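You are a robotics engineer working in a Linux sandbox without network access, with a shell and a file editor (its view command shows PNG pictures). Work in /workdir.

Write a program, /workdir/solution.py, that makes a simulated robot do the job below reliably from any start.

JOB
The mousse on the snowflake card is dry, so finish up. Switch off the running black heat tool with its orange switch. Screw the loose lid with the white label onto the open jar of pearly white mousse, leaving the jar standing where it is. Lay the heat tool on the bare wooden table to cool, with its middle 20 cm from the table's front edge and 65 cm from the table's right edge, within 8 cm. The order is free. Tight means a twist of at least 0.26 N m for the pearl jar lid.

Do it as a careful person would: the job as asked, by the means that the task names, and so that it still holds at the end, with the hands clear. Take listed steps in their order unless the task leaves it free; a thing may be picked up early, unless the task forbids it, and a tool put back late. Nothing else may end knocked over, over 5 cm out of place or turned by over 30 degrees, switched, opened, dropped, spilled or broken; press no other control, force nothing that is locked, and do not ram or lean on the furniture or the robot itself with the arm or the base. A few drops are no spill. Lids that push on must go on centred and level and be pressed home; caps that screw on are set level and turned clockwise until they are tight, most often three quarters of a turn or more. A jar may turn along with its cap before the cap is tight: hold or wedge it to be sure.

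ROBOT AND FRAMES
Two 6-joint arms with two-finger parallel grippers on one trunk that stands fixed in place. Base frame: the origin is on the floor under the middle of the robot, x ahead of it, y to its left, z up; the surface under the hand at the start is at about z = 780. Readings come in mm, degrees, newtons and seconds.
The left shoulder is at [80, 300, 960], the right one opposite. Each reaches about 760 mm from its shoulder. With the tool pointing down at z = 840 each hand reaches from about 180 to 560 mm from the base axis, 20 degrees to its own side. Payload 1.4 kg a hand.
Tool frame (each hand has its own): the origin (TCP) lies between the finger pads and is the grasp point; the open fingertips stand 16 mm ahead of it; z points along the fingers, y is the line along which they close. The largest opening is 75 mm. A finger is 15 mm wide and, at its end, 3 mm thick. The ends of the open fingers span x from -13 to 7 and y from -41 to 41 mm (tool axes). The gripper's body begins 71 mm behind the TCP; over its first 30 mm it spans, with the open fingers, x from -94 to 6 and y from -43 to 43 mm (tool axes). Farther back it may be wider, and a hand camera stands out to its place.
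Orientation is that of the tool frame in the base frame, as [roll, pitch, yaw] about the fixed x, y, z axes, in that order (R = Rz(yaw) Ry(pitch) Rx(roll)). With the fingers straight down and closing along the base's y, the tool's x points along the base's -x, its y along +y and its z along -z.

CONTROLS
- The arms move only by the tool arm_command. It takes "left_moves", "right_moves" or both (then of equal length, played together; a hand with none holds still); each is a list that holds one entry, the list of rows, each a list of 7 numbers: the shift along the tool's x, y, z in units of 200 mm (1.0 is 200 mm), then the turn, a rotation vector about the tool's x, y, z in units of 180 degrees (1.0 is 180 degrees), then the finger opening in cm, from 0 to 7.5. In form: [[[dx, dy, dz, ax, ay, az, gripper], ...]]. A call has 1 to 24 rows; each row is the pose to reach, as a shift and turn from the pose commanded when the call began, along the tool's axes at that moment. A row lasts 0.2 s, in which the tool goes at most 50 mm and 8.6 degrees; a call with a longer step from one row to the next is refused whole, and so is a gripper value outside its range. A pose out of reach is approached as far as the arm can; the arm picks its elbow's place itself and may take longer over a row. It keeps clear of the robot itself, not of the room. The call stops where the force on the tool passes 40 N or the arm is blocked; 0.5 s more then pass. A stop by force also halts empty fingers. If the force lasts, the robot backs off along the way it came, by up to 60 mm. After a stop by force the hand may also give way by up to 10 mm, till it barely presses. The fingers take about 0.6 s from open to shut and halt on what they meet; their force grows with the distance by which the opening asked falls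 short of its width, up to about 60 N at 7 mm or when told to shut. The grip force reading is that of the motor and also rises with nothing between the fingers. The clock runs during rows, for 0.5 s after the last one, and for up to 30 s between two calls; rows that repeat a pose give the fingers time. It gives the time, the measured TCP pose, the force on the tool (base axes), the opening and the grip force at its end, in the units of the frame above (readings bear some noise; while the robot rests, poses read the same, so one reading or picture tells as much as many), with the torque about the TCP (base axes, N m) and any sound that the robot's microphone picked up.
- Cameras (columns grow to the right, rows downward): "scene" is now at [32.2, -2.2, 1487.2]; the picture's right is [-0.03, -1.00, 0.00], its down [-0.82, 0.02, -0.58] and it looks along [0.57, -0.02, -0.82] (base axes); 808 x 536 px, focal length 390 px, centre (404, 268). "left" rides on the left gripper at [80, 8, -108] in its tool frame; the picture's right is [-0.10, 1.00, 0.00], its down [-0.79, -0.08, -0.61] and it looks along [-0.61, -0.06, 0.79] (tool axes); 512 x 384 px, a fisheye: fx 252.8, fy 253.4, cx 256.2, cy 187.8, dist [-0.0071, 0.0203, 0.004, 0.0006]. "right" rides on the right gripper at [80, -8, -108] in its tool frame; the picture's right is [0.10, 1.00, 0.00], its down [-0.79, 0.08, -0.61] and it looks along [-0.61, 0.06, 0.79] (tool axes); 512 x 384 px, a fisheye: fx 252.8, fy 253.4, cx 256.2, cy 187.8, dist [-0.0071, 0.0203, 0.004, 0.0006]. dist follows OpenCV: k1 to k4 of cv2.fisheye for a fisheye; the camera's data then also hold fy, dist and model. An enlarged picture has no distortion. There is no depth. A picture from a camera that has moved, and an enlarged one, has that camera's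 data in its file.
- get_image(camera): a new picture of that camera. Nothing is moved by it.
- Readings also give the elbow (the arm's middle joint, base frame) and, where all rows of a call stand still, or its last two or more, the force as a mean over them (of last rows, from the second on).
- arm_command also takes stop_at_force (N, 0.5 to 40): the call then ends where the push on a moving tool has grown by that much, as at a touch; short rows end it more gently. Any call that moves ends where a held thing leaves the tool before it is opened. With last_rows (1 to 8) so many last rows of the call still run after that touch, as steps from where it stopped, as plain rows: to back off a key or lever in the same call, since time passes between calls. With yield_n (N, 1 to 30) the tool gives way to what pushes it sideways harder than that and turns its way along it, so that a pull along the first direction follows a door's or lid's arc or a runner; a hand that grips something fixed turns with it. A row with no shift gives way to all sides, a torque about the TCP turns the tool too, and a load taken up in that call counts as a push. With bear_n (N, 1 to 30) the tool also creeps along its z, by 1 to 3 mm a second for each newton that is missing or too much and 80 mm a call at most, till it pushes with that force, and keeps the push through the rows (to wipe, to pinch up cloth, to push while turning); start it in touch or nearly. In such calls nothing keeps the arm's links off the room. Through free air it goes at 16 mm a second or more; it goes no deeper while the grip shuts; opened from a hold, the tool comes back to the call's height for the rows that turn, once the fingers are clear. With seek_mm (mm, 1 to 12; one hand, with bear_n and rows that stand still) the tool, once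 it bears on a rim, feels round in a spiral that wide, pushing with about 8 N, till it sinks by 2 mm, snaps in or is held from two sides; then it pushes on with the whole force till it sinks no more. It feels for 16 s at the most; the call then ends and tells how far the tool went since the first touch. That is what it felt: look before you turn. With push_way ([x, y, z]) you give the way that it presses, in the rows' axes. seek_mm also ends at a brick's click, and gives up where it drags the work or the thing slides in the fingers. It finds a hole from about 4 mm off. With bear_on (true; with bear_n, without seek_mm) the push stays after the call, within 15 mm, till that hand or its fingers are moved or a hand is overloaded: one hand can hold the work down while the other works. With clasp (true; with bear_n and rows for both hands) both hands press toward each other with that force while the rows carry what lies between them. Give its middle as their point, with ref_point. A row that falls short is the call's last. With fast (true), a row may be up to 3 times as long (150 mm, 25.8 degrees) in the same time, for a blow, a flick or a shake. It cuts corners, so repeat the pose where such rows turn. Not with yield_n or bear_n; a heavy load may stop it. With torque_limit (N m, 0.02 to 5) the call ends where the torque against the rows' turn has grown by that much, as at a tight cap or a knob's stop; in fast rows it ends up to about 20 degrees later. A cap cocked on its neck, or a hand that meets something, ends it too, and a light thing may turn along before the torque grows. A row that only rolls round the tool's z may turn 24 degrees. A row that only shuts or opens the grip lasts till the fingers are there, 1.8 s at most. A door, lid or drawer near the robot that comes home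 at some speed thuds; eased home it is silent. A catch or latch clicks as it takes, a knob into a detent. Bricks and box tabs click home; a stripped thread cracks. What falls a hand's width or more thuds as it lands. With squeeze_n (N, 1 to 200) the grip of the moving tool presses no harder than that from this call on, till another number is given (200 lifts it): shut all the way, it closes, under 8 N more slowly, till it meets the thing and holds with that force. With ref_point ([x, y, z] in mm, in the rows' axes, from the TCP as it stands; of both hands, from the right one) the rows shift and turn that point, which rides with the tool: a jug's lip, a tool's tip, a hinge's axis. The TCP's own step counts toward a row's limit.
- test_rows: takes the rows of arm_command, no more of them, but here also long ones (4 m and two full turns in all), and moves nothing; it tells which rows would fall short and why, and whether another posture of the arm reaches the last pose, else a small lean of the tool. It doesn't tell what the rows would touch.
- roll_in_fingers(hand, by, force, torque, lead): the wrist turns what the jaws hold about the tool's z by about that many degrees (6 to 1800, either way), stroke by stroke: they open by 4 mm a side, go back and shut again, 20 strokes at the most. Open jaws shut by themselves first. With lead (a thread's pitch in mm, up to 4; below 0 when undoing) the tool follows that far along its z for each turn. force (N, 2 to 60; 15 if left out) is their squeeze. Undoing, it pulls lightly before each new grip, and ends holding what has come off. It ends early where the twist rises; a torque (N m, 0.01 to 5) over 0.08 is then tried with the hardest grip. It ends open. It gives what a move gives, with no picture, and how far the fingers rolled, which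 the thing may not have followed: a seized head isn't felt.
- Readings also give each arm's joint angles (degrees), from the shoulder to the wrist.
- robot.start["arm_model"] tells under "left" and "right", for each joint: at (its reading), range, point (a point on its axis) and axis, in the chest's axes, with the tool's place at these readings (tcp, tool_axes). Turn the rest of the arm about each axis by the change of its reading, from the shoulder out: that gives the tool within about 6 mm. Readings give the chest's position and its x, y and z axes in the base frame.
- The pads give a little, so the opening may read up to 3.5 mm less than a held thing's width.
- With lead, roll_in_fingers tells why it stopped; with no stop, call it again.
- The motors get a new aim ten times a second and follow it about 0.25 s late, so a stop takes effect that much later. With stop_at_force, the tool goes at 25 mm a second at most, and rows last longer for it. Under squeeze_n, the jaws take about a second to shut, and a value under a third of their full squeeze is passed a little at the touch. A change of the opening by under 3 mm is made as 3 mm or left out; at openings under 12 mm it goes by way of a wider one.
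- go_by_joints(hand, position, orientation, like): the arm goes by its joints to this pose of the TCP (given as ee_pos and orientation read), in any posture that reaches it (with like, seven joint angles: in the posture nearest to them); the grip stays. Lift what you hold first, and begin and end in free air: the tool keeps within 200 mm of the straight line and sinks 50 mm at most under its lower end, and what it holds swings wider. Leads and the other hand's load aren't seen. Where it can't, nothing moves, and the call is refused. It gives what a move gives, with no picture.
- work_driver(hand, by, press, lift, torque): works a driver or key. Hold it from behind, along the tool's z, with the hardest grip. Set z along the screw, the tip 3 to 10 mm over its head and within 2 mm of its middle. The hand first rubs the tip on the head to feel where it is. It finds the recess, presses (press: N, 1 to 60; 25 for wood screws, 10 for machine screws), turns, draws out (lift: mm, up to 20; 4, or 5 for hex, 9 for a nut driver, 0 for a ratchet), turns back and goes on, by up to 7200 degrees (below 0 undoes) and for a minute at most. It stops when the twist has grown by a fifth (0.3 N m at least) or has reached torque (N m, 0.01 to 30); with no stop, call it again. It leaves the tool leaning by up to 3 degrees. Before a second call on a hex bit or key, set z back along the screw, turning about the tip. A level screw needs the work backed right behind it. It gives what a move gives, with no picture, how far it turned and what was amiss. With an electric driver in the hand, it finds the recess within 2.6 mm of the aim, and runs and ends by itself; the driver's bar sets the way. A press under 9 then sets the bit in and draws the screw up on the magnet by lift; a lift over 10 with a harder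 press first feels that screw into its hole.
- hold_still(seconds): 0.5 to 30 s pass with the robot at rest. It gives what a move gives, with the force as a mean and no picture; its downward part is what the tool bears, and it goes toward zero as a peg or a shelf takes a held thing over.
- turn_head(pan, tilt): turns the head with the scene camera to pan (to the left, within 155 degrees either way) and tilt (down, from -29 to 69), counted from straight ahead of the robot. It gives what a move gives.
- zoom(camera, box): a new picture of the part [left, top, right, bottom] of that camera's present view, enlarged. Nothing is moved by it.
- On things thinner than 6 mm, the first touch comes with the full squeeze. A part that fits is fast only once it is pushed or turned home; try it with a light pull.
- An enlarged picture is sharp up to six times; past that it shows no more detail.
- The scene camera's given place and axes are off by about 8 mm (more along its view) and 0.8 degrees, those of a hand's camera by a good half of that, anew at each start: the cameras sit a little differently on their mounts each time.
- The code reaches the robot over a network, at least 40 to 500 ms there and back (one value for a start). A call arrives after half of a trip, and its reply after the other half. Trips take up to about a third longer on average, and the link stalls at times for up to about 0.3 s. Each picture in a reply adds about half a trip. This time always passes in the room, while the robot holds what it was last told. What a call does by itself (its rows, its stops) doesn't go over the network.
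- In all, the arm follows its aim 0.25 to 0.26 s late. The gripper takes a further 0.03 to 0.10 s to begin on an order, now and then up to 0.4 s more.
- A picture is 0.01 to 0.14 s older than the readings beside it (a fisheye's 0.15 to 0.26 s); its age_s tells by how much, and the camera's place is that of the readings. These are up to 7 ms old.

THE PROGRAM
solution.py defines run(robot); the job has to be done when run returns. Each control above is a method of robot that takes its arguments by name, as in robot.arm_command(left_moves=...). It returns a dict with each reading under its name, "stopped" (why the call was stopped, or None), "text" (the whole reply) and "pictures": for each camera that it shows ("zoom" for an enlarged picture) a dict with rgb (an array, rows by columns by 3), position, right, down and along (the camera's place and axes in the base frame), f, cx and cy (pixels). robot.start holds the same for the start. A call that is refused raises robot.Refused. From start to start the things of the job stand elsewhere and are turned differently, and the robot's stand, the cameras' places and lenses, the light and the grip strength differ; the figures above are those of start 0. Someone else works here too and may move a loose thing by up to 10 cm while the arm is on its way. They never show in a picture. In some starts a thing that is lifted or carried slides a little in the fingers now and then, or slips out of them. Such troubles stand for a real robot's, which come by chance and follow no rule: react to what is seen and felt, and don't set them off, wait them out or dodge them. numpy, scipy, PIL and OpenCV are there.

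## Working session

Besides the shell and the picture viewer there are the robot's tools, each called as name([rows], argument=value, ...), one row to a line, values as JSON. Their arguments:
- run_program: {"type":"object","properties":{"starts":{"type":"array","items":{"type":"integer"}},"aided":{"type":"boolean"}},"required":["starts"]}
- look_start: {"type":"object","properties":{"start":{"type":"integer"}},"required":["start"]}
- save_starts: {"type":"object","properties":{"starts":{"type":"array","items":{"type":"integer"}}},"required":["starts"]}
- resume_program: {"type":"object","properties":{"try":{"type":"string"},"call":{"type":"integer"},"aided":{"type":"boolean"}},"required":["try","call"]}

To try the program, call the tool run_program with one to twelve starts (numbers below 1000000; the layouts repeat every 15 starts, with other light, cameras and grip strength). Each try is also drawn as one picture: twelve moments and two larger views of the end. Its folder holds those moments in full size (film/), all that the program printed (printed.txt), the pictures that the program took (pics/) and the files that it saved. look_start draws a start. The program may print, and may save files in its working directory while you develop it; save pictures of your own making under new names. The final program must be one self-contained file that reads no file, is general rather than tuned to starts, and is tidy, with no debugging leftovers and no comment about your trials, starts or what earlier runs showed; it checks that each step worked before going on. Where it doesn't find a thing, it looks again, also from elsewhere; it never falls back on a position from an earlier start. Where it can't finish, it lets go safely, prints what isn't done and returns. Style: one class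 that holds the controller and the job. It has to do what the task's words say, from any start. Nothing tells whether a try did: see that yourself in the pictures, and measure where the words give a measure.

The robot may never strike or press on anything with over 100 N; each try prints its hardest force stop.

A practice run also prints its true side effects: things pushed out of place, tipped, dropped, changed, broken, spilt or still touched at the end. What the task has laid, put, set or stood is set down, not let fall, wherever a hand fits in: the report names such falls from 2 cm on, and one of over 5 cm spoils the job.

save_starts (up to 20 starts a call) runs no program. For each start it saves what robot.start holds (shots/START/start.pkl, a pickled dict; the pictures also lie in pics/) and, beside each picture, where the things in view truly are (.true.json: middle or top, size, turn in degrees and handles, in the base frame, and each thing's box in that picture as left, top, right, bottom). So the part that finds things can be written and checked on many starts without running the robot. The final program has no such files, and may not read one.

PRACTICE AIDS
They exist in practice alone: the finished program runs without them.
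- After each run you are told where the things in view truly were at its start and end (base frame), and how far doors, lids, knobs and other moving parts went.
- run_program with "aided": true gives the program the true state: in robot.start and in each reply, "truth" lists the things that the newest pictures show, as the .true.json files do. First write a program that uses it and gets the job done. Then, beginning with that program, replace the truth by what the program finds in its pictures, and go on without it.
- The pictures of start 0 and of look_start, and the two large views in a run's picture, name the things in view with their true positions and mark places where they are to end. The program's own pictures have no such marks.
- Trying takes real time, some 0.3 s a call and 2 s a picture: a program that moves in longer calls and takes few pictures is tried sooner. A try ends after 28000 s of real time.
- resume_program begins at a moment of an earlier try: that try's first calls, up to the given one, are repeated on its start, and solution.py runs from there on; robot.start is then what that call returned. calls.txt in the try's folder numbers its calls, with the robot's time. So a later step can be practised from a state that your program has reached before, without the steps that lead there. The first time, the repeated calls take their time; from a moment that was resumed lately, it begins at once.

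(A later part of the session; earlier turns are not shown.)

run_program(starts=[500010,511111,522227,533343,544444,555560,566661,577777,588893,600009,611110,622226])

```text
start 500010: the program ran to its end; ended at 368 s after 335 calls; force stops 0; side effects: none; picture: runs/055_start500010/film.png
truly, at the start (base frame, mm): heat tool switch middle [567.0, -103.0, 841.0], turned to 14.0 degrees (shut 0.0, open 14.0); pearl mousse jar middle [322.0, 6.0, 795.0], turned 79.0 degrees; heat tool middle [591.0, -78.0, 813.0], turned 45.0 degrees; craft table middle [652.0, 0.0, 390.0], turned -90.0 degrees; pearl jar lid middle [390.0, 160.0, 787.0], turned -90.0 degrees; craft spatula middle [350.0, 404.0, 786.0], turned -90.0 degrees; plain teal card middle [545.0, 385.0, 780.0], its own corners [[486.0, 451.0, 780.0], [496.0, 311.0, 780.0], [604.0, 319.0, 780.0], [594.0, 459.0, 780.0]], 100% lying open; heat tool cord middle [605.0, -409.0, 788.0]; right tape strip middle [633.0, -132.0, 789.0], turned -90.0 degrees; wire stand middle [632.0, -102.0, 813.0], turned to 0.0 degrees (shut 0.0, open 65.0); white card middle [680.0, 390.0, 780.0], its own corners [[632.0, 464.0, 780.0], [620.0, 325.0, 780.0], [728.0, 316.0, 780.0], [740.0, 455.0, 780.0]], 100% lying open; snowflake stencil middle [627.0, -57.0, 787.0], turned -84.0 degrees; heat tool plug middle [630.0, -575.0, 828.0], turned -90.0 degrees; left tape strip middle [593.0, 4.0, 789.0], turned -90.0 degrees; teal snowflake card middle [662.0, 46.0, 787.0], its own corners [[575.0, 62.0, 787.0], [668.0, -43.0, 788.0], [748.0, 29.0, 787.0], [656.0, 134.0, 787.0]], 100% lying open; far tape strip middle [713.0, -35.0, 789.0], turned -90.0 degrees
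truly, at the end (base frame, mm): heat tool switch middle [392.0, -237.0, 834.0], turned to -0.1 degrees (shut 0.0, open 14.0); pearl mousse jar middle [323.0, 10.0, 795.0], turned 50.0 degrees; heat tool middle [398.0, -202.0, 806.0], turned 78.0 degrees; craft table middle [652.0, 0.0, 390.0], turned -90.0 degrees; craft spatula middle [350.0, 404.0, 786.0], turned -90.0 degrees; wire stand middle [445.0, -200.0, 804.0], turned to 0.0 degrees (shut 0.0, open 65.0); plain teal card middle [545.0, 385.0, 780.0], its own corners [[486.0, 451.0, 780.0], [496.0, 311.0, 780.0], [604.0, 319.0, 780.0], [594.0, 459.0, 780.0]], 100% lying open; heat tool cord middle [583.0, -448.0, 788.0]; pearl jar lid middle [323.0, 10.0, 806.0], turned -47.0 degrees; heat tool plug middle [630.0, -575.0, 828.0], turned -90.0 degrees; white card middle [680.0, 390.0, 780.0], its own corners [[632.0, 464.0, 780.0], [620.0, 325.0, 780.0], [728.0, 316.0, 780.0], [740.0, 455.0, 780.0]], 100% lying open
truly, parts that move: heat tool switch turns from 0 (shut) to 14 (open) degrees: 14 at the start, -0.4 to 14 on the way, -0.1 at the end; wire stand turns from 0 (shut) to 65 (open) degrees: 0 at the start, 0 to 0 on the way, 0 at the end
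The job is done.

start 511111: the program ran to its end; ended at 276 s after 282 calls; force stops 0; side effects: none; picture: runs/055_start511111/film.png
truly, at the start (base frame, mm): heat tool switch middle [567.0, -103.0, 841.0], turned to 14.0 degrees (shut 0.0, open 14.0); pearl mousse jar middle [340.0, -40.0, 795.0], turned 12.0 degrees; heat tool middle [591.0, -78.0, 813.0], turned 45.0 degrees; craft table middle [652.0, 0.0, 390.0], turned -90.0 degrees; pearl jar lid middle [390.0, 160.0, 787.0], turned -90.0 degrees; craft spatula middle [350.0, 404.0, 786.0], turned -90.0 degrees; plain teal card middle [545.0, 385.0, 780.0], its own corners [[486.0, 451.0, 780.0], [496.0, 311.0, 780.0], [604.0, 319.0, 780.0], [594.0, 459.0, 780.0]], 100% lying open; heat tool cord middle [605.0, -409.0, 788.0]; right tape strip middle [633.0, -132.0, 789.0], turned -90.0 degrees; white card middle [680.0, 390.0, 780.0], its own corners [[632.0, 464.0, 780.0], [620.0, 325.0, 780.0], [728.0, 316.0, 780.0], [740.0, 455.0, 780.0]], 100% lying open; wire stand middle [632.0, -102.0, 813.0], turned to 0.0 degrees (shut 0.0, open 65.0); snowflake stencil middle [627.0, -57.0, 787.0], turned -84.0 degrees; heat tool plug middle [630.0, -575.0, 828.0], turned -90.0 degrees; left tape strip middle [593.0, 4.0, 789.0], turned -90.0 degrees; teal snowflake card middle [662.0, 46.0, 787.0], its own corners [[575.0, 62.0, 787.0], [668.0, -43.0, 788.0], [748.0, 29.0, 787.0], [656.0, 134.0, 787.0]], 100% lying open; far tape strip middle [713.0, -35.0, 789.0], turned -90.0 degrees
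truly, at the end (base frame, mm): heat tool switch middle [380.0, -231.0, 834.0], turned to -0.1 degrees (shut 0.0, open 14.0); pearl mousse jar middle [344.0, -49.0, 795.0], turned 10.0 degrees; heat tool middle [392.0, -198.0, 806.0], turned 69.0 degrees; craft table middle [652.0, 0.0, 390.0], turned -90.0 degrees; craft spatula middle [350.0, 404.0, 786.0], turned -90.0 degrees; wire stand middle [438.0, -203.0, 804.0], turned to 0.0 degrees (shut 0.0, open 65.0); plain teal card middle [545.0, 385.0, 780.0], its own corners [[486.0, 451.0, 780.0], [496.0, 311.0, 780.0], [604.0, 319.0, 780.0], [594.0, 459.0, 780.0]], 100% lying open; heat tool cord middle [558.0, -439.0, 788.0]; pearl jar lid middle [344.0, -49.0, 806.0], turned -18.0 degrees; heat tool plug middle [630.0, -575.0, 828.0], turned -90.0 degrees; white card middle [680.0, 390.0, 780.0], its own corners [[632.0, 464.0, 780.0], [620.0, 325.0, 780.0], [728.0, 316.0, 780.0], [740.0, 455.0, 780.0]], 100% lying open
truly, parts that move: heat tool switch turns from 0 (shut) to 14 (open) degrees: 14 at the start, -2.9 to 14 on the way, -0.1 at the end; wire stand turns from 0 (shut) to 65 (open) degrees: 0 at the start, 0 to 0 on the way, 0 at the end
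The job is done.

start 522227: the program ran to its end; ended at 333 s after 280 calls; force stops 0; side effects: none; picture: runs/055_start522227/film.png
truly, at the start (base frame, mm): heat tool switch middle [617.0, -153.0, 841.0], turned to 14.0 degrees (shut 0.0, open 14.0); pearl mousse jar middle [420.0, -60.0, 795.0], turned 141.0 degrees; heat tool middle [641.0, -128.0, 813.0], turned 45.0 degrees; craft table middle [702.0, -50.0, 390.0], turned -90.0 degrees; craft spatula middle [400.0, 354.0, 786.0], turned -90.0 degrees; pearl jar lid middle [440.0, 110.0, 787.0], turned -90.0 degrees; plain teal card middle [595.0, 335.0, 780.0], its own corners [[536.0, 401.0, 780.0], [546.0, 261.0, 780.0], [654.0, 269.0, 780.0], [644.0, 409.0, 780.0]], 100% lying open; heat tool cord middle [655.0, -459.0, 788.0]; right tape strip middle [683.0, -182.0, 789.0], turned -90.0 degrees; wire stand middle [682.0, -152.0, 813.0], turned to 0.0 degrees (shut 0.0, open 65.0); white card middle [730.0, 340.0, 780.0], its own corners [[682.0, 414.0, 780.0], [670.0, 275.0, 780.0], [778.0, 266.0, 780.0], [790.0, 405.0, 780.0]], 100% lying open; snowflake stencil middle [677.0, -107.0, 787.0], turned -84.0 degrees; left tape strip middle [643.0, -46.0, 789.0], turned -90.0 degrees; glass craft mat middle [733.0, -59.0, 783.0], turned -90.0 degrees; far tape strip middle [763.0, -85.0, 789.0], turned -90.0 degrees; heat tool plug middle [680.0, -625.0, 828.0], turned -90.0 degrees
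truly, at the end (base frame, mm): heat tool switch middle [441.0, -287.0, 834.0], turned to -0.1 degrees (shut 0.0, open 14.0); pearl mousse jar middle [425.0, -68.0, 795.0], turned 140.0 degrees; heat tool middle [448.0, -253.0, 806.0], turned 76.0 degrees; craft table middle [702.0, -50.0, 390.0], turned -90.0 degrees; craft spatula middle [400.0, 354.0, 786.0], turned -90.0 degrees; wire stand middle [495.0, -253.0, 804.0], turned to 0.0 degrees (shut 0.0, open 65.0); plain teal card middle [595.0, 335.0, 780.0], its own corners [[536.0, 401.0, 780.0], [546.0, 261.0, 780.0], [654.0, 269.0, 780.0], [644.0, 409.0, 780.0]], 100% lying open; pearl jar lid middle [425.0, -68.0, 806.0], turned -9.0 degrees; heat tool cord middle [628.0, -497.0, 788.0]
truly, parts that move: heat tool switch turns from 0 (shut) to 14 (open) degrees: 14 at the start, -2.8 to 14 on the way, -0.1 at the end; wire stand turns from 0 (shut) to 65 (open) degrees: 0 at the start, 0 to 0 on the way, 0 at the end
The job is done.

start 533343: the program ran to its end; ended at 331 s after 319 calls; force stops 0; side effects: none; picture: runs/055_start533343/film.png
truly, at the start (base frame, mm): heat tool switch middle [617.0, -103.0, 841.0], turned to 14.0 degrees (shut 0.0, open 14.0); pearl mousse jar middle [405.0, 23.0, 795.0], turned 52.0 degrees; heat tool middle [641.0, -78.0, 813.0], turned 45.0 degrees; craft table middle [702.0, 0.0, 390.0], turned -90.0 degrees; craft spatula middle [400.0, 404.0, 786.0], turned -90.0 degrees; pearl jar lid middle [440.0, 160.0, 787.0], turned -90.0 degrees; plain teal card middle [595.0, 385.0, 780.0], its own corners [[536.0, 451.0, 780.0], [546.0, 311.0, 780.0], [654.0, 319.0, 780.0], [644.0, 459.0, 780.0]], 100% lying open; heat tool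 cord middle [655.0, -409.0, 788.0]; right tape strip middle [683.0, -132.0, 789.0], turned -90.0 degrees; wire stand middle [682.0, -102.0, 813.0], turned to 0.0 degrees (shut 0.0, open 65.0); white card middle [730.0, 390.0, 780.0], its own corners [[682.0, 464.0, 780.0], [670.0, 325.0, 780.0], [778.0, 316.0, 780.0], [790.0, 455.0, 780.0]], 100% lying open; snowflake stencil middle [677.0, -57.0, 787.0], turned -84.0 degrees; left tape strip middle [643.0, 4.0, 789.0], turned -90.0 degrees; heat tool plug middle [680.0, -575.0, 828.0], turned -90.0 degrees; teal snowflake card middle [712.0, 46.0, 787.0], its own corners [[625.0, 62.0, 787.0], [718.0, -43.0, 788.0], [798.0, 29.0, 787.0], [706.0, 134.0, 787.0]], 100% lying open
truly, at the end (base frame, mm): heat tool switch middle [428.0, -238.0, 834.0], turned to -0.1 degrees (shut 0.0, open 14.0); pearl mousse jar middle [404.0, 20.0, 795.0], turned 31.0 degrees; heat tool middle [436.0, -204.0, 806.0], turned 75.0 degrees; craft table middle [702.0, 0.0, 390.0], turned -90.0 degrees; craft spatula middle [400.0, 404.0, 786.0], turned -90.0 degrees; wire stand middle [483.0, -204.0, 804.0], turned to 0.0 degrees (shut 0.0, open 65.0); plain teal card middle [595.0, 385.0, 780.0], its own corners [[536.0, 451.0, 780.0], [546.0, 311.0, 780.0], [654.0, 319.0, 780.0], [644.0, 459.0, 780.0]], 100% lying open; heat tool cord middle [622.0, -445.0, 788.0]; pearl jar lid middle [404.0, 20.0, 806.0], turned -36.0 degrees
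truly, parts that move: heat tool switch turns from 0 (shut) to 14 (open) degrees: 14 at the start, -2.9 to 14 on the way, -0.1 at the end; wire stand turns from 0 (shut) to 65 (open) degrees: 0 at the start, 0 to 0 on the way, 0 at the end
The job is done.

start 544444: the program ran to its end; ended at 392 s after 333 calls; force stops 0; side effects: none; picture: runs/055_start544444/film.png
truly, at the start (base frame, mm): heat tool switch middle [567.0, -103.0, 841.0], turned to 14.0 degrees (shut 0.0, open 14.0); pearl mousse jar middle [365.0, 16.0, 795.0], turned -141.0 degrees; heat tool middle [591.0, -78.0, 813.0], turned 45.0 degrees; craft table middle [652.0, 0.0, 390.0], turned -90.0 degrees; pearl jar lid middle [390.0, 160.0, 787.0], turned -90.0 degrees; craft spatula middle [350.0, 404.0, 786.0], turned -90.0 degrees; plain teal card middle [545.0, 385.0, 780.0], its own corners [[486.0, 451.0, 780.0], [496.0, 311.0, 780.0], [604.0, 319.0, 780.0], [594.0, 459.0, 780.0]], 100% lying open; heat tool cord middle [605.0, -409.0, 788.0]; right tape strip middle [633.0, -132.0, 789.0], turned -90.0 degrees; wire stand middle [632.0, -102.0, 813.0], turned to 0.0 degrees (shut 0.0, open 65.0); white card middle [680.0, 390.0, 780.0], its own corners [[632.0, 464.0, 780.0], [620.0, 325.0, 780.0], [728.0, 316.0, 780.0], [740.0, 455.0, 780.0]], 100% lying open; snowflake stencil middle [627.0, -57.0, 787.0], turned -84.0 degrees; left tape strip middle [593.0, 4.0, 789.0], turned -90.0 degrees; heat tool plug middle [630.0, -575.0, 828.0], turned -90.0 degrees; teal snowflake card middle [662.0, 46.0, 787.0], its own corners [[575.0, 62.0, 787.0], [668.0, -43.0, 788.0], [748.0, 29.0, 787.0], [656.0, 134.0, 787.0]], 100% lying open; far tape strip middle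 [713.0, -35.0, 789.0], turned -90.0 degrees
truly, at the end (base frame, mm): heat tool switch middle [388.0, -229.0, 834.0], turned to -0.1 degrees (shut 0.0, open 14.0); pearl mousse jar middle [364.0, 12.0, 795.0], turned 178.0 degrees; heat tool middle [394.0, -195.0, 806.0], turned 78.0 degrees; craft table middle [652.0, 0.0, 390.0], turned -90.0 degrees; craft spatula middle [350.0, 404.0, 786.0], turned -90.0 degrees; wire stand middle [441.0, -193.0, 804.0], turned to 0.0 degrees (shut 0.0, open 65.0); plain teal card middle [545.0, 385.0, 780.0], its own corners [[486.0, 451.0, 780.0], [496.0, 311.0, 780.0], [604.0, 319.0, 780.0], [594.0, 459.0, 780.0]], 100% lying open; heat tool cord middle [583.0, -445.0, 788.0]; heat tool plug middle [630.0, -575.0, 828.0], turned -90.0 degrees; pearl jar lid middle [364.0, 12.0, 806.0], turned -54.0 degrees; white card middle [680.0, 390.0, 780.0], its own corners [[632.0, 464.0, 780.0], [620.0, 325.0, 780.0], [728.0, 316.0, 780.0], [740.0, 455.0, 780.0]], 100% lying open
truly, parts that move: heat tool switch turns from 0 (shut) to 14 (open) degrees: 14 at the start, -2.4 to 14 on the way, -0.1 at the end; wire stand turns from 0 (shut) to 65 (open) degrees: 0 at the start, 0 to 0 on the way, 0 at the end
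The job is done.

start 555560: the program ran to its end; ended at 260 s after 275 calls; force stops 0; side effects: none; picture: runs/055_start555560/film.png
truly, at the start (base frame, mm): heat tool switch middle [517.0, -103.0, 841.0], turned to 14.0 degrees (shut 0.0, open 14.0); pearl mousse jar middle [348.0, 41.0, 795.0], turned -45.0 degrees; heat tool middle [541.0, -78.0, 813.0], turned 45.0 degrees; craft table middle [602.0, 0.0, 390.0], turned -90.0 degrees; plain teal card middle [495.0, 385.0, 780.0], its own corners [[436.0, 451.0, 780.0], [446.0, 311.0, 780.0], [554.0, 319.0, 780.0], [544.0, 459.0, 780.0]], 100% lying open; pearl jar lid middle [340.0, 160.0, 787.0], turned -90.0 degrees; craft spatula middle [300.0, 404.0, 786.0], turned -90.0 degrees; heat tool cord middle [555.0, -409.0, 788.0]; right tape strip middle [583.0, -132.0, 789.0], turned -90.0 degrees; white card middle [630.0, 390.0, 780.0], its own corners [[582.0, 464.0, 780.0], [570.0, 325.0, 780.0], [678.0, 316.0, 780.0], [690.0, 455.0, 780.0]], 100% lying open; wire stand middle [582.0, -102.0, 813.0], turned to 0.0 degrees (shut 0.0, open 65.0); snowflake stencil middle [577.0, -57.0, 787.0], turned -84.0 degrees; heat tool plug middle [580.0, -575.0, 828.0], turned -90.0 degrees; left tape strip middle [543.0, 4.0, 789.0], turned -90.0 degrees; teal snowflake card middle [612.0, 46.0, 787.0], its own corners [[525.0, 62.0, 787.0], [618.0, -43.0, 788.0], [698.0, 29.0, 787.0], [606.0, 134.0, 787.0]], 100% lying open; brown gift tag middle [750.0, 370.0, 781.0], turned -82.0 degrees
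truly, at the end (base frame, mm): heat tool switch middle [362.0, -216.0, 834.0], turned to -0.1 degrees (shut 0.0, open 14.0); pearl mousse jar middle [351.0, 39.0, 795.0], turned -58.0 degrees; heat tool middle [357.0, -182.0, 806.0], turned 96.0 degrees; craft table middle [602.0, 0.0, 390.0], turned -90.0 degrees; craft spatula middle [300.0, 404.0, 786.0], turned -90.0 degrees; plain teal card middle [495.0, 385.0, 780.0], its own corners [[436.0, 451.0, 780.0], [446.0, 311.0, 780.0], [554.0, 319.0, 780.0], [544.0, 459.0, 780.0]], 100% lying open; wire stand middle [401.0, -165.0, 804.0], turned to 0.0 degrees (shut 0.0, open 65.0); heat tool cord middle [560.0, -447.0, 787.0]; heat tool plug middle [580.0, -575.0, 828.0], turned -90.0 degrees; white card middle [630.0, 390.0, 780.0], its own corners [[582.0, 464.0, 780.0], [570.0, 325.0, 780.0], [678.0, 316.0, 780.0], [690.0, 455.0, 780.0]], 100% lying open; pearl jar lid middle [351.0, 39.0, 806.0], turned -17.0 degrees; cotton rag middle [545.0, 696.0, 781.0], its own corners [[427.0, 809.0, 781.0], [428.0, 593.0, 781.0], [647.0, 592.0, 781.0], [647.0, 807.0, 782.0]], 100% lying open; right tape strip middle [583.0, -132.0, 789.0], turned -90.0 degrees
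truly, parts that move: heat tool switch turns from 0 (shut) to 14 (open) degrees: 14 at the start, -2.3 to 14 on the way, -0.1 at the end; wire stand turns from 0 (shut) to 65 (open) degrees: 0 at the start, 0 to 0 on the way, 0 at the end
The job is done.

start 566661: the program ran to its end; ended at 277 s after 274 calls; force stops 0; side effects: none; picture: runs/055_start566661/film.png
truly, at the start (base frame, mm): heat tool switch middle [567.0, -103.0, 841.0], turned to 14.0 degrees (shut 0.0, open 14.0); pearl mousse jar middle [439.0, 72.0, 795.0], turned 179.0 degrees; heat tool middle [591.0, -78.0, 813.0], turned 45.0 degrees; craft table middle [652.0, 0.0, 390.0], turned -90.0 degrees; pearl jar lid middle [390.0, 160.0, 787.0], turned -90.0 degrees; craft spatula middle [350.0, 404.0, 786.0], turned -90.0 degrees; plain teal card middle [545.0, 385.0, 780.0], its own corners [[486.0, 451.0, 780.0], [496.0, 311.0, 780.0], [604.0, 319.0, 780.0], [594.0, 459.0, 780.0]], 100% lying open; heat tool cord middle [605.0, -409.0, 788.0]; right tape strip middle [633.0, -132.0, 789.0], turned -90.0 degrees; wire stand middle [632.0, -102.0, 813.0], turned to 0.0 degrees (shut 0.0, open 65.0); white card middle [680.0, 390.0, 780.0], its own corners [[632.0, 464.0, 780.0], [620.0, 325.0, 780.0], [728.0, 316.0, 780.0], [740.0, 455.0, 780.0]], 100% lying open; snowflake stencil middle [627.0, -57.0, 787.0], turned -84.0 degrees; heat tool plug middle [630.0, -575.0, 828.0], turned -90.0 degrees; left tape strip middle [593.0, 4.0, 789.0], turned -90.0 degrees; teal snowflake card middle [662.0, 46.0, 787.0], its own corners [[575.0, 62.0, 787.0], [668.0, -43.0, 788.0], [748.0, 29.0, 787.0], [656.0, 134.0, 787.0]], 100% lying open; far tape strip middle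 [713.0, -35.0, 789.0], turned -90.0 degrees
truly, at the end (base frame, mm): heat tool switch middle [391.0, -240.0, 834.0], turned to -0.1 degrees (shut 0.0, open 14.0); pearl mousse jar middle [436.0, 68.0, 795.0], turned 168.0 degrees; heat tool middle [397.0, -206.0, 806.0], turned 78.0 degrees; craft table middle [652.0, 0.0, 390.0], turned -90.0 degrees; craft spatula middle [350.0, 404.0, 786.0], turned -90.0 degrees; wire stand middle [444.0, -204.0, 805.0], turned to 0.0 degrees (shut 0.0, open 65.0); plain teal card middle [545.0, 385.0, 780.0], its own corners [[486.0, 451.0, 780.0], [496.0, 311.0, 780.0], [604.0, 319.0, 780.0], [594.0, 459.0, 780.0]], 100% lying open; heat tool cord middle [585.0, -449.0, 788.0]; pearl jar lid middle [436.0, 68.0, 806.0], turned -9.0 degrees; heat tool plug middle [630.0, -575.0, 828.0], turned -90.0 degrees; white card middle [680.0, 390.0, 780.0], its own corners [[632.0, 464.0, 780.0], [620.0, 325.0, 780.0], [728.0, 316.0, 780.0], [740.0, 455.0, 780.0]], 100% lying open
truly, parts that move: heat tool switch turns from 0 (shut) to 14 (open) degrees: 14 at the start, -1.9 to 14 on the way, -0.1 at the end; wire stand turns from 0 (shut) to 65 (open) degrees: 0 at the start, 0 to 0 on the way, 0 at the end
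The job is done.

start 577777: the program ran to its end; ended at 289 s after 312 calls; force stops 0; side effects: none; picture: runs/055_start577777/film.png
truly, at the start (base frame, mm): heat tool switch middle [617.0, -103.0, 841.0], turned to 14.0 degrees (shut 0.0, open 14.0); pearl mousse jar middle [432.0, 69.0, 795.0], turned 82.0 degrees; heat tool middle [641.0, -78.0, 813.0], turned 45.0 degrees; craft table middle [702.0, 0.0, 390.0], turned -90.0 degrees; craft spatula middle [400.0, 404.0, 786.0], turned -90.0 degrees; pearl jar lid middle [440.0, 160.0, 787.0], turned -90.0 degrees; plain teal card middle [595.0, 385.0, 780.0], its own corners [[536.0, 451.0, 780.0], [546.0, 311.0, 780.0], [654.0, 319.0, 780.0], [644.0, 459.0, 780.0]], 100% lying open; heat tool cord middle [655.0, -409.0, 788.0]; right tape strip middle [683.0, -132.0, 789.0], turned -90.0 degrees; wire stand middle [682.0, -102.0, 813.0], turned to 0.0 degrees (shut 0.0, open 65.0); white card middle [730.0, 390.0, 780.0], its own corners [[682.0, 464.0, 780.0], [670.0, 325.0, 780.0], [778.0, 316.0, 780.0], [790.0, 455.0, 780.0]], 100% lying open; snowflake stencil middle [677.0, -57.0, 787.0], turned -84.0 degrees; left tape strip middle [643.0, 4.0, 789.0], turned -90.0 degrees; heat tool plug middle [680.0, -575.0, 828.0], turned -90.0 degrees; teal snowflake card middle [712.0, 46.0, 787.0], its own corners [[625.0, 62.0, 787.0], [718.0, -43.0, 788.0], [798.0, 29.0, 787.0], [706.0, 134.0, 787.0]], 100% lying open
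truly, at the end (base frame, mm): heat tool switch middle [471.0, -206.0, 834.0], turned to -0.0 degrees (shut 0.0, open 14.0); pearl mousse jar middle [433.0, 81.0, 795.0], turned 65.0 degrees; heat tool middle [466.0, -172.0, 806.0], turned 95.0 degrees; craft table middle [702.0, 0.0, 390.0], turned -90.0 degrees; craft spatula middle [400.0, 404.0, 786.0], turned -90.0 degrees; plain teal card middle [595.0, 385.0, 780.0], its own corners [[536.0, 451.0, 780.0], [546.0, 311.0, 780.0], [654.0, 319.0, 780.0], [644.0, 459.0, 780.0]], 100% lying open; wire stand middle [511.0, -156.0, 804.0], turned to 0.0 degrees (shut 0.0, open 65.0); pearl jar lid middle [433.0, 81.0, 806.0], turned -26.0 degrees; heat tool cord middle [658.0, -445.0, 788.0]
truly, parts that move: heat tool switch turns from 0 (shut) to 14 (open) degrees: 14 at the start, -2.7 to 14 on the way, -0 at the end; wire stand turns from 0 (shut) to 65 (open) degrees: 0 at the start, 0 to 0 on the way, 0 at the end
The job is done.

start 588893: the program ran to its end; ended at 384 s after 315 calls; force stops 0; side effects: none; picture: runs/055_start588893/film.png
truly, at the start (base frame, mm): heat tool switch middle [617.0, -53.0, 841.0], turned to 14.0 degrees (shut 0.0, open 14.0); pearl mousse jar middle [477.0, 96.0, 795.0], turned -6.0 degrees; heat tool middle [641.0, -28.0, 813.0], turned 45.0 degrees; craft table middle [702.0, 50.0, 390.0], turned -90.0 degrees; pearl jar lid middle [440.0, 210.0, 787.0], turned -90.0 degrees; craft spatula middle [400.0, 454.0, 786.0], turned -90.0 degrees; plain teal card middle [595.0, 435.0, 780.0], its own corners [[536.0, 501.0, 780.0], [546.0, 361.0, 780.0], [654.0, 369.0, 780.0], [644.0, 509.0, 780.0]], 100% lying open; heat tool cord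 middle [655.0, -359.0, 788.0]; left tape strip middle [643.0, 54.0, 789.0], turned -90.0 degrees; heat tool plug middle [680.0, -525.0, 828.0], turned -90.0 degrees; right tape strip middle [683.0, -82.0, 789.0], turned -90.0 degrees; white card middle [730.0, 440.0, 780.0], its own corners [[682.0, 514.0, 780.0], [670.0, 375.0, 780.0], [778.0, 366.0, 780.0], [790.0, 505.0, 780.0]], 100% lying open; wire stand middle [682.0, -52.0, 813.0], turned to 0.0 degrees (shut 0.0, open 65.0); teal snowflake card middle [712.0, 96.0, 787.0], its own corners [[625.0, 112.0, 787.0], [718.0, 7.0, 788.0], [798.0, 79.0, 787.0], [706.0, 184.0, 787.0]], 100% lying open; snowflake stencil middle [677.0, -7.0, 787.0], turned -84.0 degrees; glass craft mat middle [733.0, 41.0, 783.0], turned -90.0 degrees
truly, at the end (base frame, mm): heat tool switch middle [432.0, -191.0, 834.0], turned to -0.0 degrees (shut 0.0, open 14.0); pearl mousse jar middle [478.0, 98.0, 795.0], turned -42.0 degrees; heat tool middle [442.0, -157.0, 806.0], turned 72.0 degrees; craft table middle [702.0, 50.0, 390.0], turned -90.0 degrees; craft spatula middle [400.0, 454.0, 786.0], turned -90.0 degrees; wire stand middle [489.0, -160.0, 804.0], turned to 0.0 degrees (shut 0.0, open 65.0); plain teal card middle [595.0, 435.0, 780.0], its own corners [[536.0, 501.0, 780.0], [546.0, 361.0, 780.0], [654.0, 369.0, 780.0], [644.0, 509.0, 780.0]], 100% lying open; heat tool cord middle [621.0, -396.0, 788.0]; pearl jar lid middle [478.0, 98.0, 806.0], turned -45.0 degrees; heat tool plug middle [680.0, -525.0, 828.0], turned -90.0 degrees
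truly, parts that move: heat tool switch turns from 0 (shut) to 14 (open) degrees: 14 at the start, -2.7 to 14 on the way, -0 at the end; wire stand turns from 0 (shut) to 65 (open) degrees: 0 at the start, 0 to 0 on the way, 0 at the end
The job is done.

start 600009: the program ran to its end; ended at 322 s after 347 calls; force stops 0; side effects: none; picture: runs/055_start600009/film.png
truly, at the start (base frame, mm): heat tool switch middle [567.0, -53.0, 841.0], turned to 14.0 degrees (shut 0.0, open 14.0); pearl mousse jar middle [330.0, 51.0, 795.0], turned 143.0 degrees; heat tool middle [591.0, -28.0, 813.0], turned 45.0 degrees; craft table middle [652.0, 50.0, 390.0], turned -90.0 degrees; pearl jar lid middle [390.0, 210.0, 787.0], turned -90.0 degrees; craft spatula middle [350.0, 454.0, 786.0], turned -90.0 degrees; plain teal card middle [545.0, 435.0, 780.0], its own corners [[486.0, 501.0, 780.0], [496.0, 361.0, 780.0], [604.0, 369.0, 780.0], [594.0, 509.0, 780.0]], 100% lying open; heat tool cord middle [605.0, -359.0, 788.0]; heat tool plug middle [630.0, -525.0, 828.0], turned -90.0 degrees; left tape strip middle [593.0, 54.0, 789.0], turned -90.0 degrees; white card middle [680.0, 440.0, 780.0], its own corners [[632.0, 514.0, 780.0], [620.0, 375.0, 780.0], [728.0, 366.0, 780.0], [740.0, 505.0, 780.0]], 100% lying open; right tape strip middle [633.0, -82.0, 789.0], turned -90.0 degrees; teal snowflake card middle [662.0, 96.0, 787.0], its own corners [[575.0, 112.0, 787.0], [668.0, 7.0, 788.0], [748.0, 79.0, 787.0], [656.0, 184.0, 787.0]], 100% lying open; wire stand middle [632.0, -52.0, 813.0], turned to 0.0 degrees (shut 0.0, open 65.0); snowflake stencil middle [627.0, -7.0, 787.0], turned -84.0 degrees; glass craft mat middle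 [683.0, 41.0, 783.0], turned -90.0 degrees
truly, at the end (base frame, mm): heat tool switch middle [393.0, -148.0, 834.0], turned to -0.1 degrees (shut 0.0, open 14.0); pearl mousse jar middle [325.0, 48.0, 795.0], turned 136.0 degrees; heat tool middle [398.0, -113.0, 806.0], turned 79.0 degrees; craft table middle [652.0, 50.0, 390.0], turned -90.0 degrees; craft spatula middle [350.0, 454.0, 786.0], turned -90.0 degrees; plain teal card middle [545.0, 435.0, 780.0], its own corners [[486.0, 501.0, 780.0], [496.0, 361.0, 780.0], [604.0, 369.0, 780.0], [594.0, 509.0, 780.0]], 100% lying open; heat tool cord middle [585.0, -386.0, 788.0]; wire stand middle [445.0, -111.0, 804.0], turned to 0.0 degrees (shut 0.0, open 65.0); pearl jar lid middle [325.0, 48.0, 806.0], turned -26.0 degrees; heat tool plug middle [630.0, -525.0, 828.0], turned -90.0 degrees; white card middle [680.0, 440.0, 780.0], its own corners [[632.0, 514.0, 780.0], [620.0, 375.0, 780.0], [728.0, 366.0, 780.0], [740.0, 505.0, 780.0]], 100% lying open
truly, parts that move: heat tool switch turns from 0 (shut) to 14 (open) degrees: 14 at the start, -0.6 to 14 on the way, -0.1 at the end; wire stand turns from 0 (shut) to 65 (open) degrees: 0 at the start, 0 to 0 on the way, 0 at the end
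The job is done.

start 611110: the program ran to its end; ended at 286 s after 295 calls; force stops 0; side effects: none; picture: runs/055_start611110/film.png
truly, at the start (base frame, mm): heat tool switch middle [567.0, -103.0, 841.0], turned to 14.0 degrees (shut 0.0, open 14.0); pearl mousse jar middle [413.0, -17.0, 795.0], turned -124.0 degrees; heat tool middle [591.0, -78.0, 813.0], turned 45.0 degrees; craft table middle [652.0, 0.0, 390.0], turned -90.0 degrees; pearl jar lid middle [390.0, 160.0, 787.0], turned -90.0 degrees; craft spatula middle [350.0, 404.0, 786.0], turned -90.0 degrees; plain teal card middle [545.0, 385.0, 780.0], its own corners [[486.0, 451.0, 780.0], [496.0, 311.0, 780.0], [604.0, 319.0, 780.0], [594.0, 459.0, 780.0]], 100% lying open; heat tool cord middle [605.0, -409.0, 788.0]; right tape strip middle [633.0, -132.0, 789.0], turned -90.0 degrees; white card middle [680.0, 390.0, 780.0], its own corners [[632.0, 464.0, 780.0], [620.0, 325.0, 780.0], [728.0, 316.0, 780.0], [740.0, 455.0, 780.0]], 100% lying open; wire stand middle [632.0, -102.0, 813.0], turned to 0.0 degrees (shut 0.0, open 65.0); snowflake stencil middle [627.0, -57.0, 787.0], turned -84.0 degrees; left tape strip middle [593.0, 4.0, 789.0], turned -90.0 degrees; heat tool plug middle [630.0, -575.0, 828.0], turned -90.0 degrees; teal snowflake card middle [662.0, 46.0, 787.0], its own corners [[575.0, 62.0, 787.0], [668.0, -43.0, 788.0], [748.0, 29.0, 787.0], [656.0, 134.0, 787.0]], 100% lying open; far tape strip middle [713.0, -35.0, 789.0], turned -90.0 degrees
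truly, at the end (base frame, mm): heat tool switch middle [400.0, -249.0, 834.0], turned to -0.1 degrees (shut 0.0, open 14.0); pearl mousse jar middle [419.0, -29.0, 795.0], turned -135.0 degrees; heat tool middle [392.0, -215.0, 806.0], turned 100.0 degrees; craft table middle [652.0, 0.0, 390.0], turned -90.0 degrees; craft spatula middle [350.0, 404.0, 786.0], turned -90.0 degrees; wire stand middle [435.0, -195.0, 804.0], turned to 0.1 degrees (shut 0.0, open 65.0); plain teal card middle [545.0, 385.0, 780.0], its own corners [[486.0, 451.0, 780.0], [496.0, 311.0, 780.0], [604.0, 319.0, 780.0], [594.0, 459.0, 780.0]], 100% lying open; heat tool cord middle [623.0, -455.0, 787.0]; heat tool plug middle [630.0, -575.0, 828.0], turned -90.0 degrees; pearl jar lid middle [419.0, -29.0, 806.0], turned -19.0 degrees; white card middle [680.0, 390.0, 780.0], its own corners [[632.0, 464.0, 780.0], [620.0, 325.0, 780.0], [728.0, 316.0, 780.0], [740.0, 455.0, 780.0]], 100% lying open
truly, parts that move: heat tool switch turns from 0 (shut) to 14 (open) degrees: 14 at the start, -1.9 to 14 on the way, -0.1 at the end; wire stand turns from 0 (shut) to 65 (open) degrees: 0 at the start, 0 to 0.1 on the way, 0.1 at the end
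The job is done.

start 622226: the program ran to its end; ended at 346 s after 296 calls; force stops 0; side effects: none; picture: runs/055_start622226/film.png
truly, at the start (base frame, mm): heat tool switch middle [517.0, -103.0, 841.0], turned to 14.0 degrees (shut 0.0, open 14.0); pearl mousse jar middle [312.0, 26.0, 795.0], turned -48.0 degrees; heat tool middle [541.0, -78.0, 813.0], turned 45.0 degrees; craft table middle [602.0, 0.0, 390.0], turned -90.0 degrees; plain teal card middle [495.0, 385.0, 780.0], its own corners [[436.0, 451.0, 780.0], [446.0, 311.0, 780.0], [554.0, 319.0, 780.0], [544.0, 459.0, 780.0]], 100% lying open; pearl jar lid middle [340.0, 160.0, 787.0], turned -90.0 degrees; craft spatula middle [300.0, 404.0, 786.0], turned -90.0 degrees; heat tool cord middle [555.0, -409.0, 788.0]; right tape strip middle [583.0, -132.0, 789.0], turned -90.0 degrees; white card middle [630.0, 390.0, 780.0], its own corners [[582.0, 464.0, 780.0], [570.0, 325.0, 780.0], [678.0, 316.0, 780.0], [690.0, 455.0, 780.0]], 100% lying open; wire stand middle [582.0, -102.0, 813.0], turned to 0.0 degrees (shut 0.0, open 65.0); snowflake stencil middle [577.0, -57.0, 787.0], turned -84.0 degrees; heat tool plug middle [580.0, -575.0, 828.0], turned -90.0 degrees; left tape strip middle [543.0, 4.0, 789.0], turned -90.0 degrees; teal snowflake card middle [612.0, 46.0, 787.0], its own corners [[525.0, 62.0, 787.0], [618.0, -43.0, 788.0], [698.0, 29.0, 787.0], [606.0, 134.0, 787.0]], 100% lying open; brown gift tag middle [750.0, 370.0, 781.0], turned -82.0 degrees
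truly, at the end (base frame, mm): heat tool switch middle [368.0, -230.0, 834.0], turned to -0.1 degrees (shut 0.0, open 14.0); pearl mousse jar middle [310.0, 24.0, 795.0], turned -58.0 degrees; heat tool middle [367.0, -195.0, 806.0], turned 90.0 degrees; craft table middle [602.0, 0.0, 390.0], turned -90.0 degrees; craft spatula middle [300.0, 404.0, 786.0], turned -90.0 degrees; plain teal card middle [495.0, 385.0, 780.0], its own corners [[436.0, 451.0, 780.0], [446.0, 311.0, 780.0], [554.0, 319.0, 780.0], [544.0, 459.0, 780.0]], 100% lying open; wire stand middle [413.0, -183.0, 804.0], turned to 0.0 degrees (shut 0.0, open 65.0); heat tool cord middle [559.0, -450.0, 787.0]; heat tool plug middle [580.0, -575.0, 828.0], turned -90.0 degrees; white card middle [630.0, 390.0, 780.0], its own corners [[582.0, 464.0, 780.0], [570.0, 325.0, 780.0], [678.0, 316.0, 780.0], [690.0, 455.0, 780.0]], 100% lying open; pearl jar lid middle [310.0, 24.0, 806.0], turned -31.0 degrees; cotton rag middle [545.0, 696.0, 781.0], its own corners [[427.0, 809.0, 781.0], [428.0, 593.0, 781.0], [647.0, 592.0, 781.0], [647.0, 807.0, 782.0]], 100% lying open; right tape strip middle [583.0, -132.0, 789.0], turned -90.0 degrees
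truly, parts that move: heat tool switch turns from 0 (shut) to 14 (open) degrees: 14 at the start, -2.7 to 14 on the way, -0.1 at the end; wire stand turns from 0 (shut) to 65 (open) degrees: 0 at the start, 0 to 0 on the way, 0 at the end
The job is done.
```

```bash
cd /workdir && ls -la solution.py && { cat src/[0-8]*.py; printf '\n\ndef run(robot):\n    CraftJob(robot).run()\n'; } | cmp - solution.py && echo same-as-src && cp solution.py dev/final_055.py; ls runs/055_start500010; for d in runs/055_*; do echo "$d: $(cat $d/printed.txt | tr '\n' '|')"; done
python3 - <<'E'
import numpy as np
rows = {
500010:((652,0),(398,-202),(322,6,79),(323,10,50),-47),
511111:((652,0),(392,-198),(340,-40,12),(344,-49,10),-18),
522227:((702,-50),(448,-253),(420,-60,141),(425,-68,140),-9),
533343:((702,0),(436,-204),(405,23,52),(404,20,31),-36),
544444:((652,0),(394,-195),(365,16,-141),(364,12,178),-54),
555560:((602,0),(357,-182),(348,41,-45),(351,39,-58),-17),
566661:((652,0),(397,-206),(439,72,179),(436,68,168),-9),
577777:((702,0),(466,-172),(432,69,82),(433,81,65),-26),
588893:((702,50),(442,-157),(477,96,-6),(478,98,-42),-45),
600009:((652,50),(398,-113),(330,51,143),(325,48,136),-26),
611110:((652,0),(392,-215),(413,-17,-124),(419,-29,-135),-19),
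622226:((602,0),(367,-195),(312,26,-48),(310,24,-58),-31)}
for s,(t,h,j0,j1,l) in rows.items():
    g=np.array(t)+[-252,-200]
    dj=(j1[2]-j0[2]+180)%360-180
    print(s,'tool off %.0f'%np.linalg.norm(h-g),'jar moved %.0f'%np.linalg.norm(np.subtract(j1,j0)[:2]),'jar turned',dj,'lid',l,'lid-jarturn',l-dj)
E
```

```text
-rw-r--r-- 1 agent agent 57963 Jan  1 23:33 solution.py
same-as-src
calls.txt
film
film.png
pics
printed.txt
solution.py
runs/055_start500010: The job is done.|
runs/055_start511111: The job is done.|
runs/055_start522227: The job is done.|
runs/055_start533343: The job is done.|
runs/055_start544444: The job is done.|
runs/055_start555560: The job is done.|
runs/055_start566661: The job is done.|
runs/055_start577777: The job is done.|
runs/055_start588893: The job is done.|
runs/055_start600009: The job is done.|
runs/055_start611110: The job is done.|
runs/055_start622226: The job is done.|
500010 tool off 3 jar moved 4 jar turned -29 lid -47 lid-jarturn -18
511111 tool off 8 jar moved 10 jar turned -2 lid -18 lid-jarturn -16
522227 tool off 4 jar moved 9 jar turned -1 lid -9 lid-jarturn -8
533343 tool off 15 jar moved 3 jar turned -21 lid -36 lid-jarturn -15
544444 tool off 8 jar moved 4 jar turned -41 lid -54 lid-jarturn -13
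555560 tool off 19 jar moved 4 jar turned -13 lid -17 lid-jarturn -4
566661 tool off 7 jar moved 5 jar turned -11 lid -9 lid-jarturn 2
577777 tool off 32 jar moved 12 jar turned -17 lid -26 lid-jarturn -9
588893 tool off 11 jar moved 2 jar turned -36 lid -45 lid-jarturn -9
600009 tool off 37 jar moved 6 jar turned -7 lid -26 lid-jarturn -19
611110 tool off 17 jar moved 13 jar turned -11 lid -19 lid-jarturn -8
622226 tool off 18 jar moved 3 jar turned -10 lid -31 lid-jarturn -21
```

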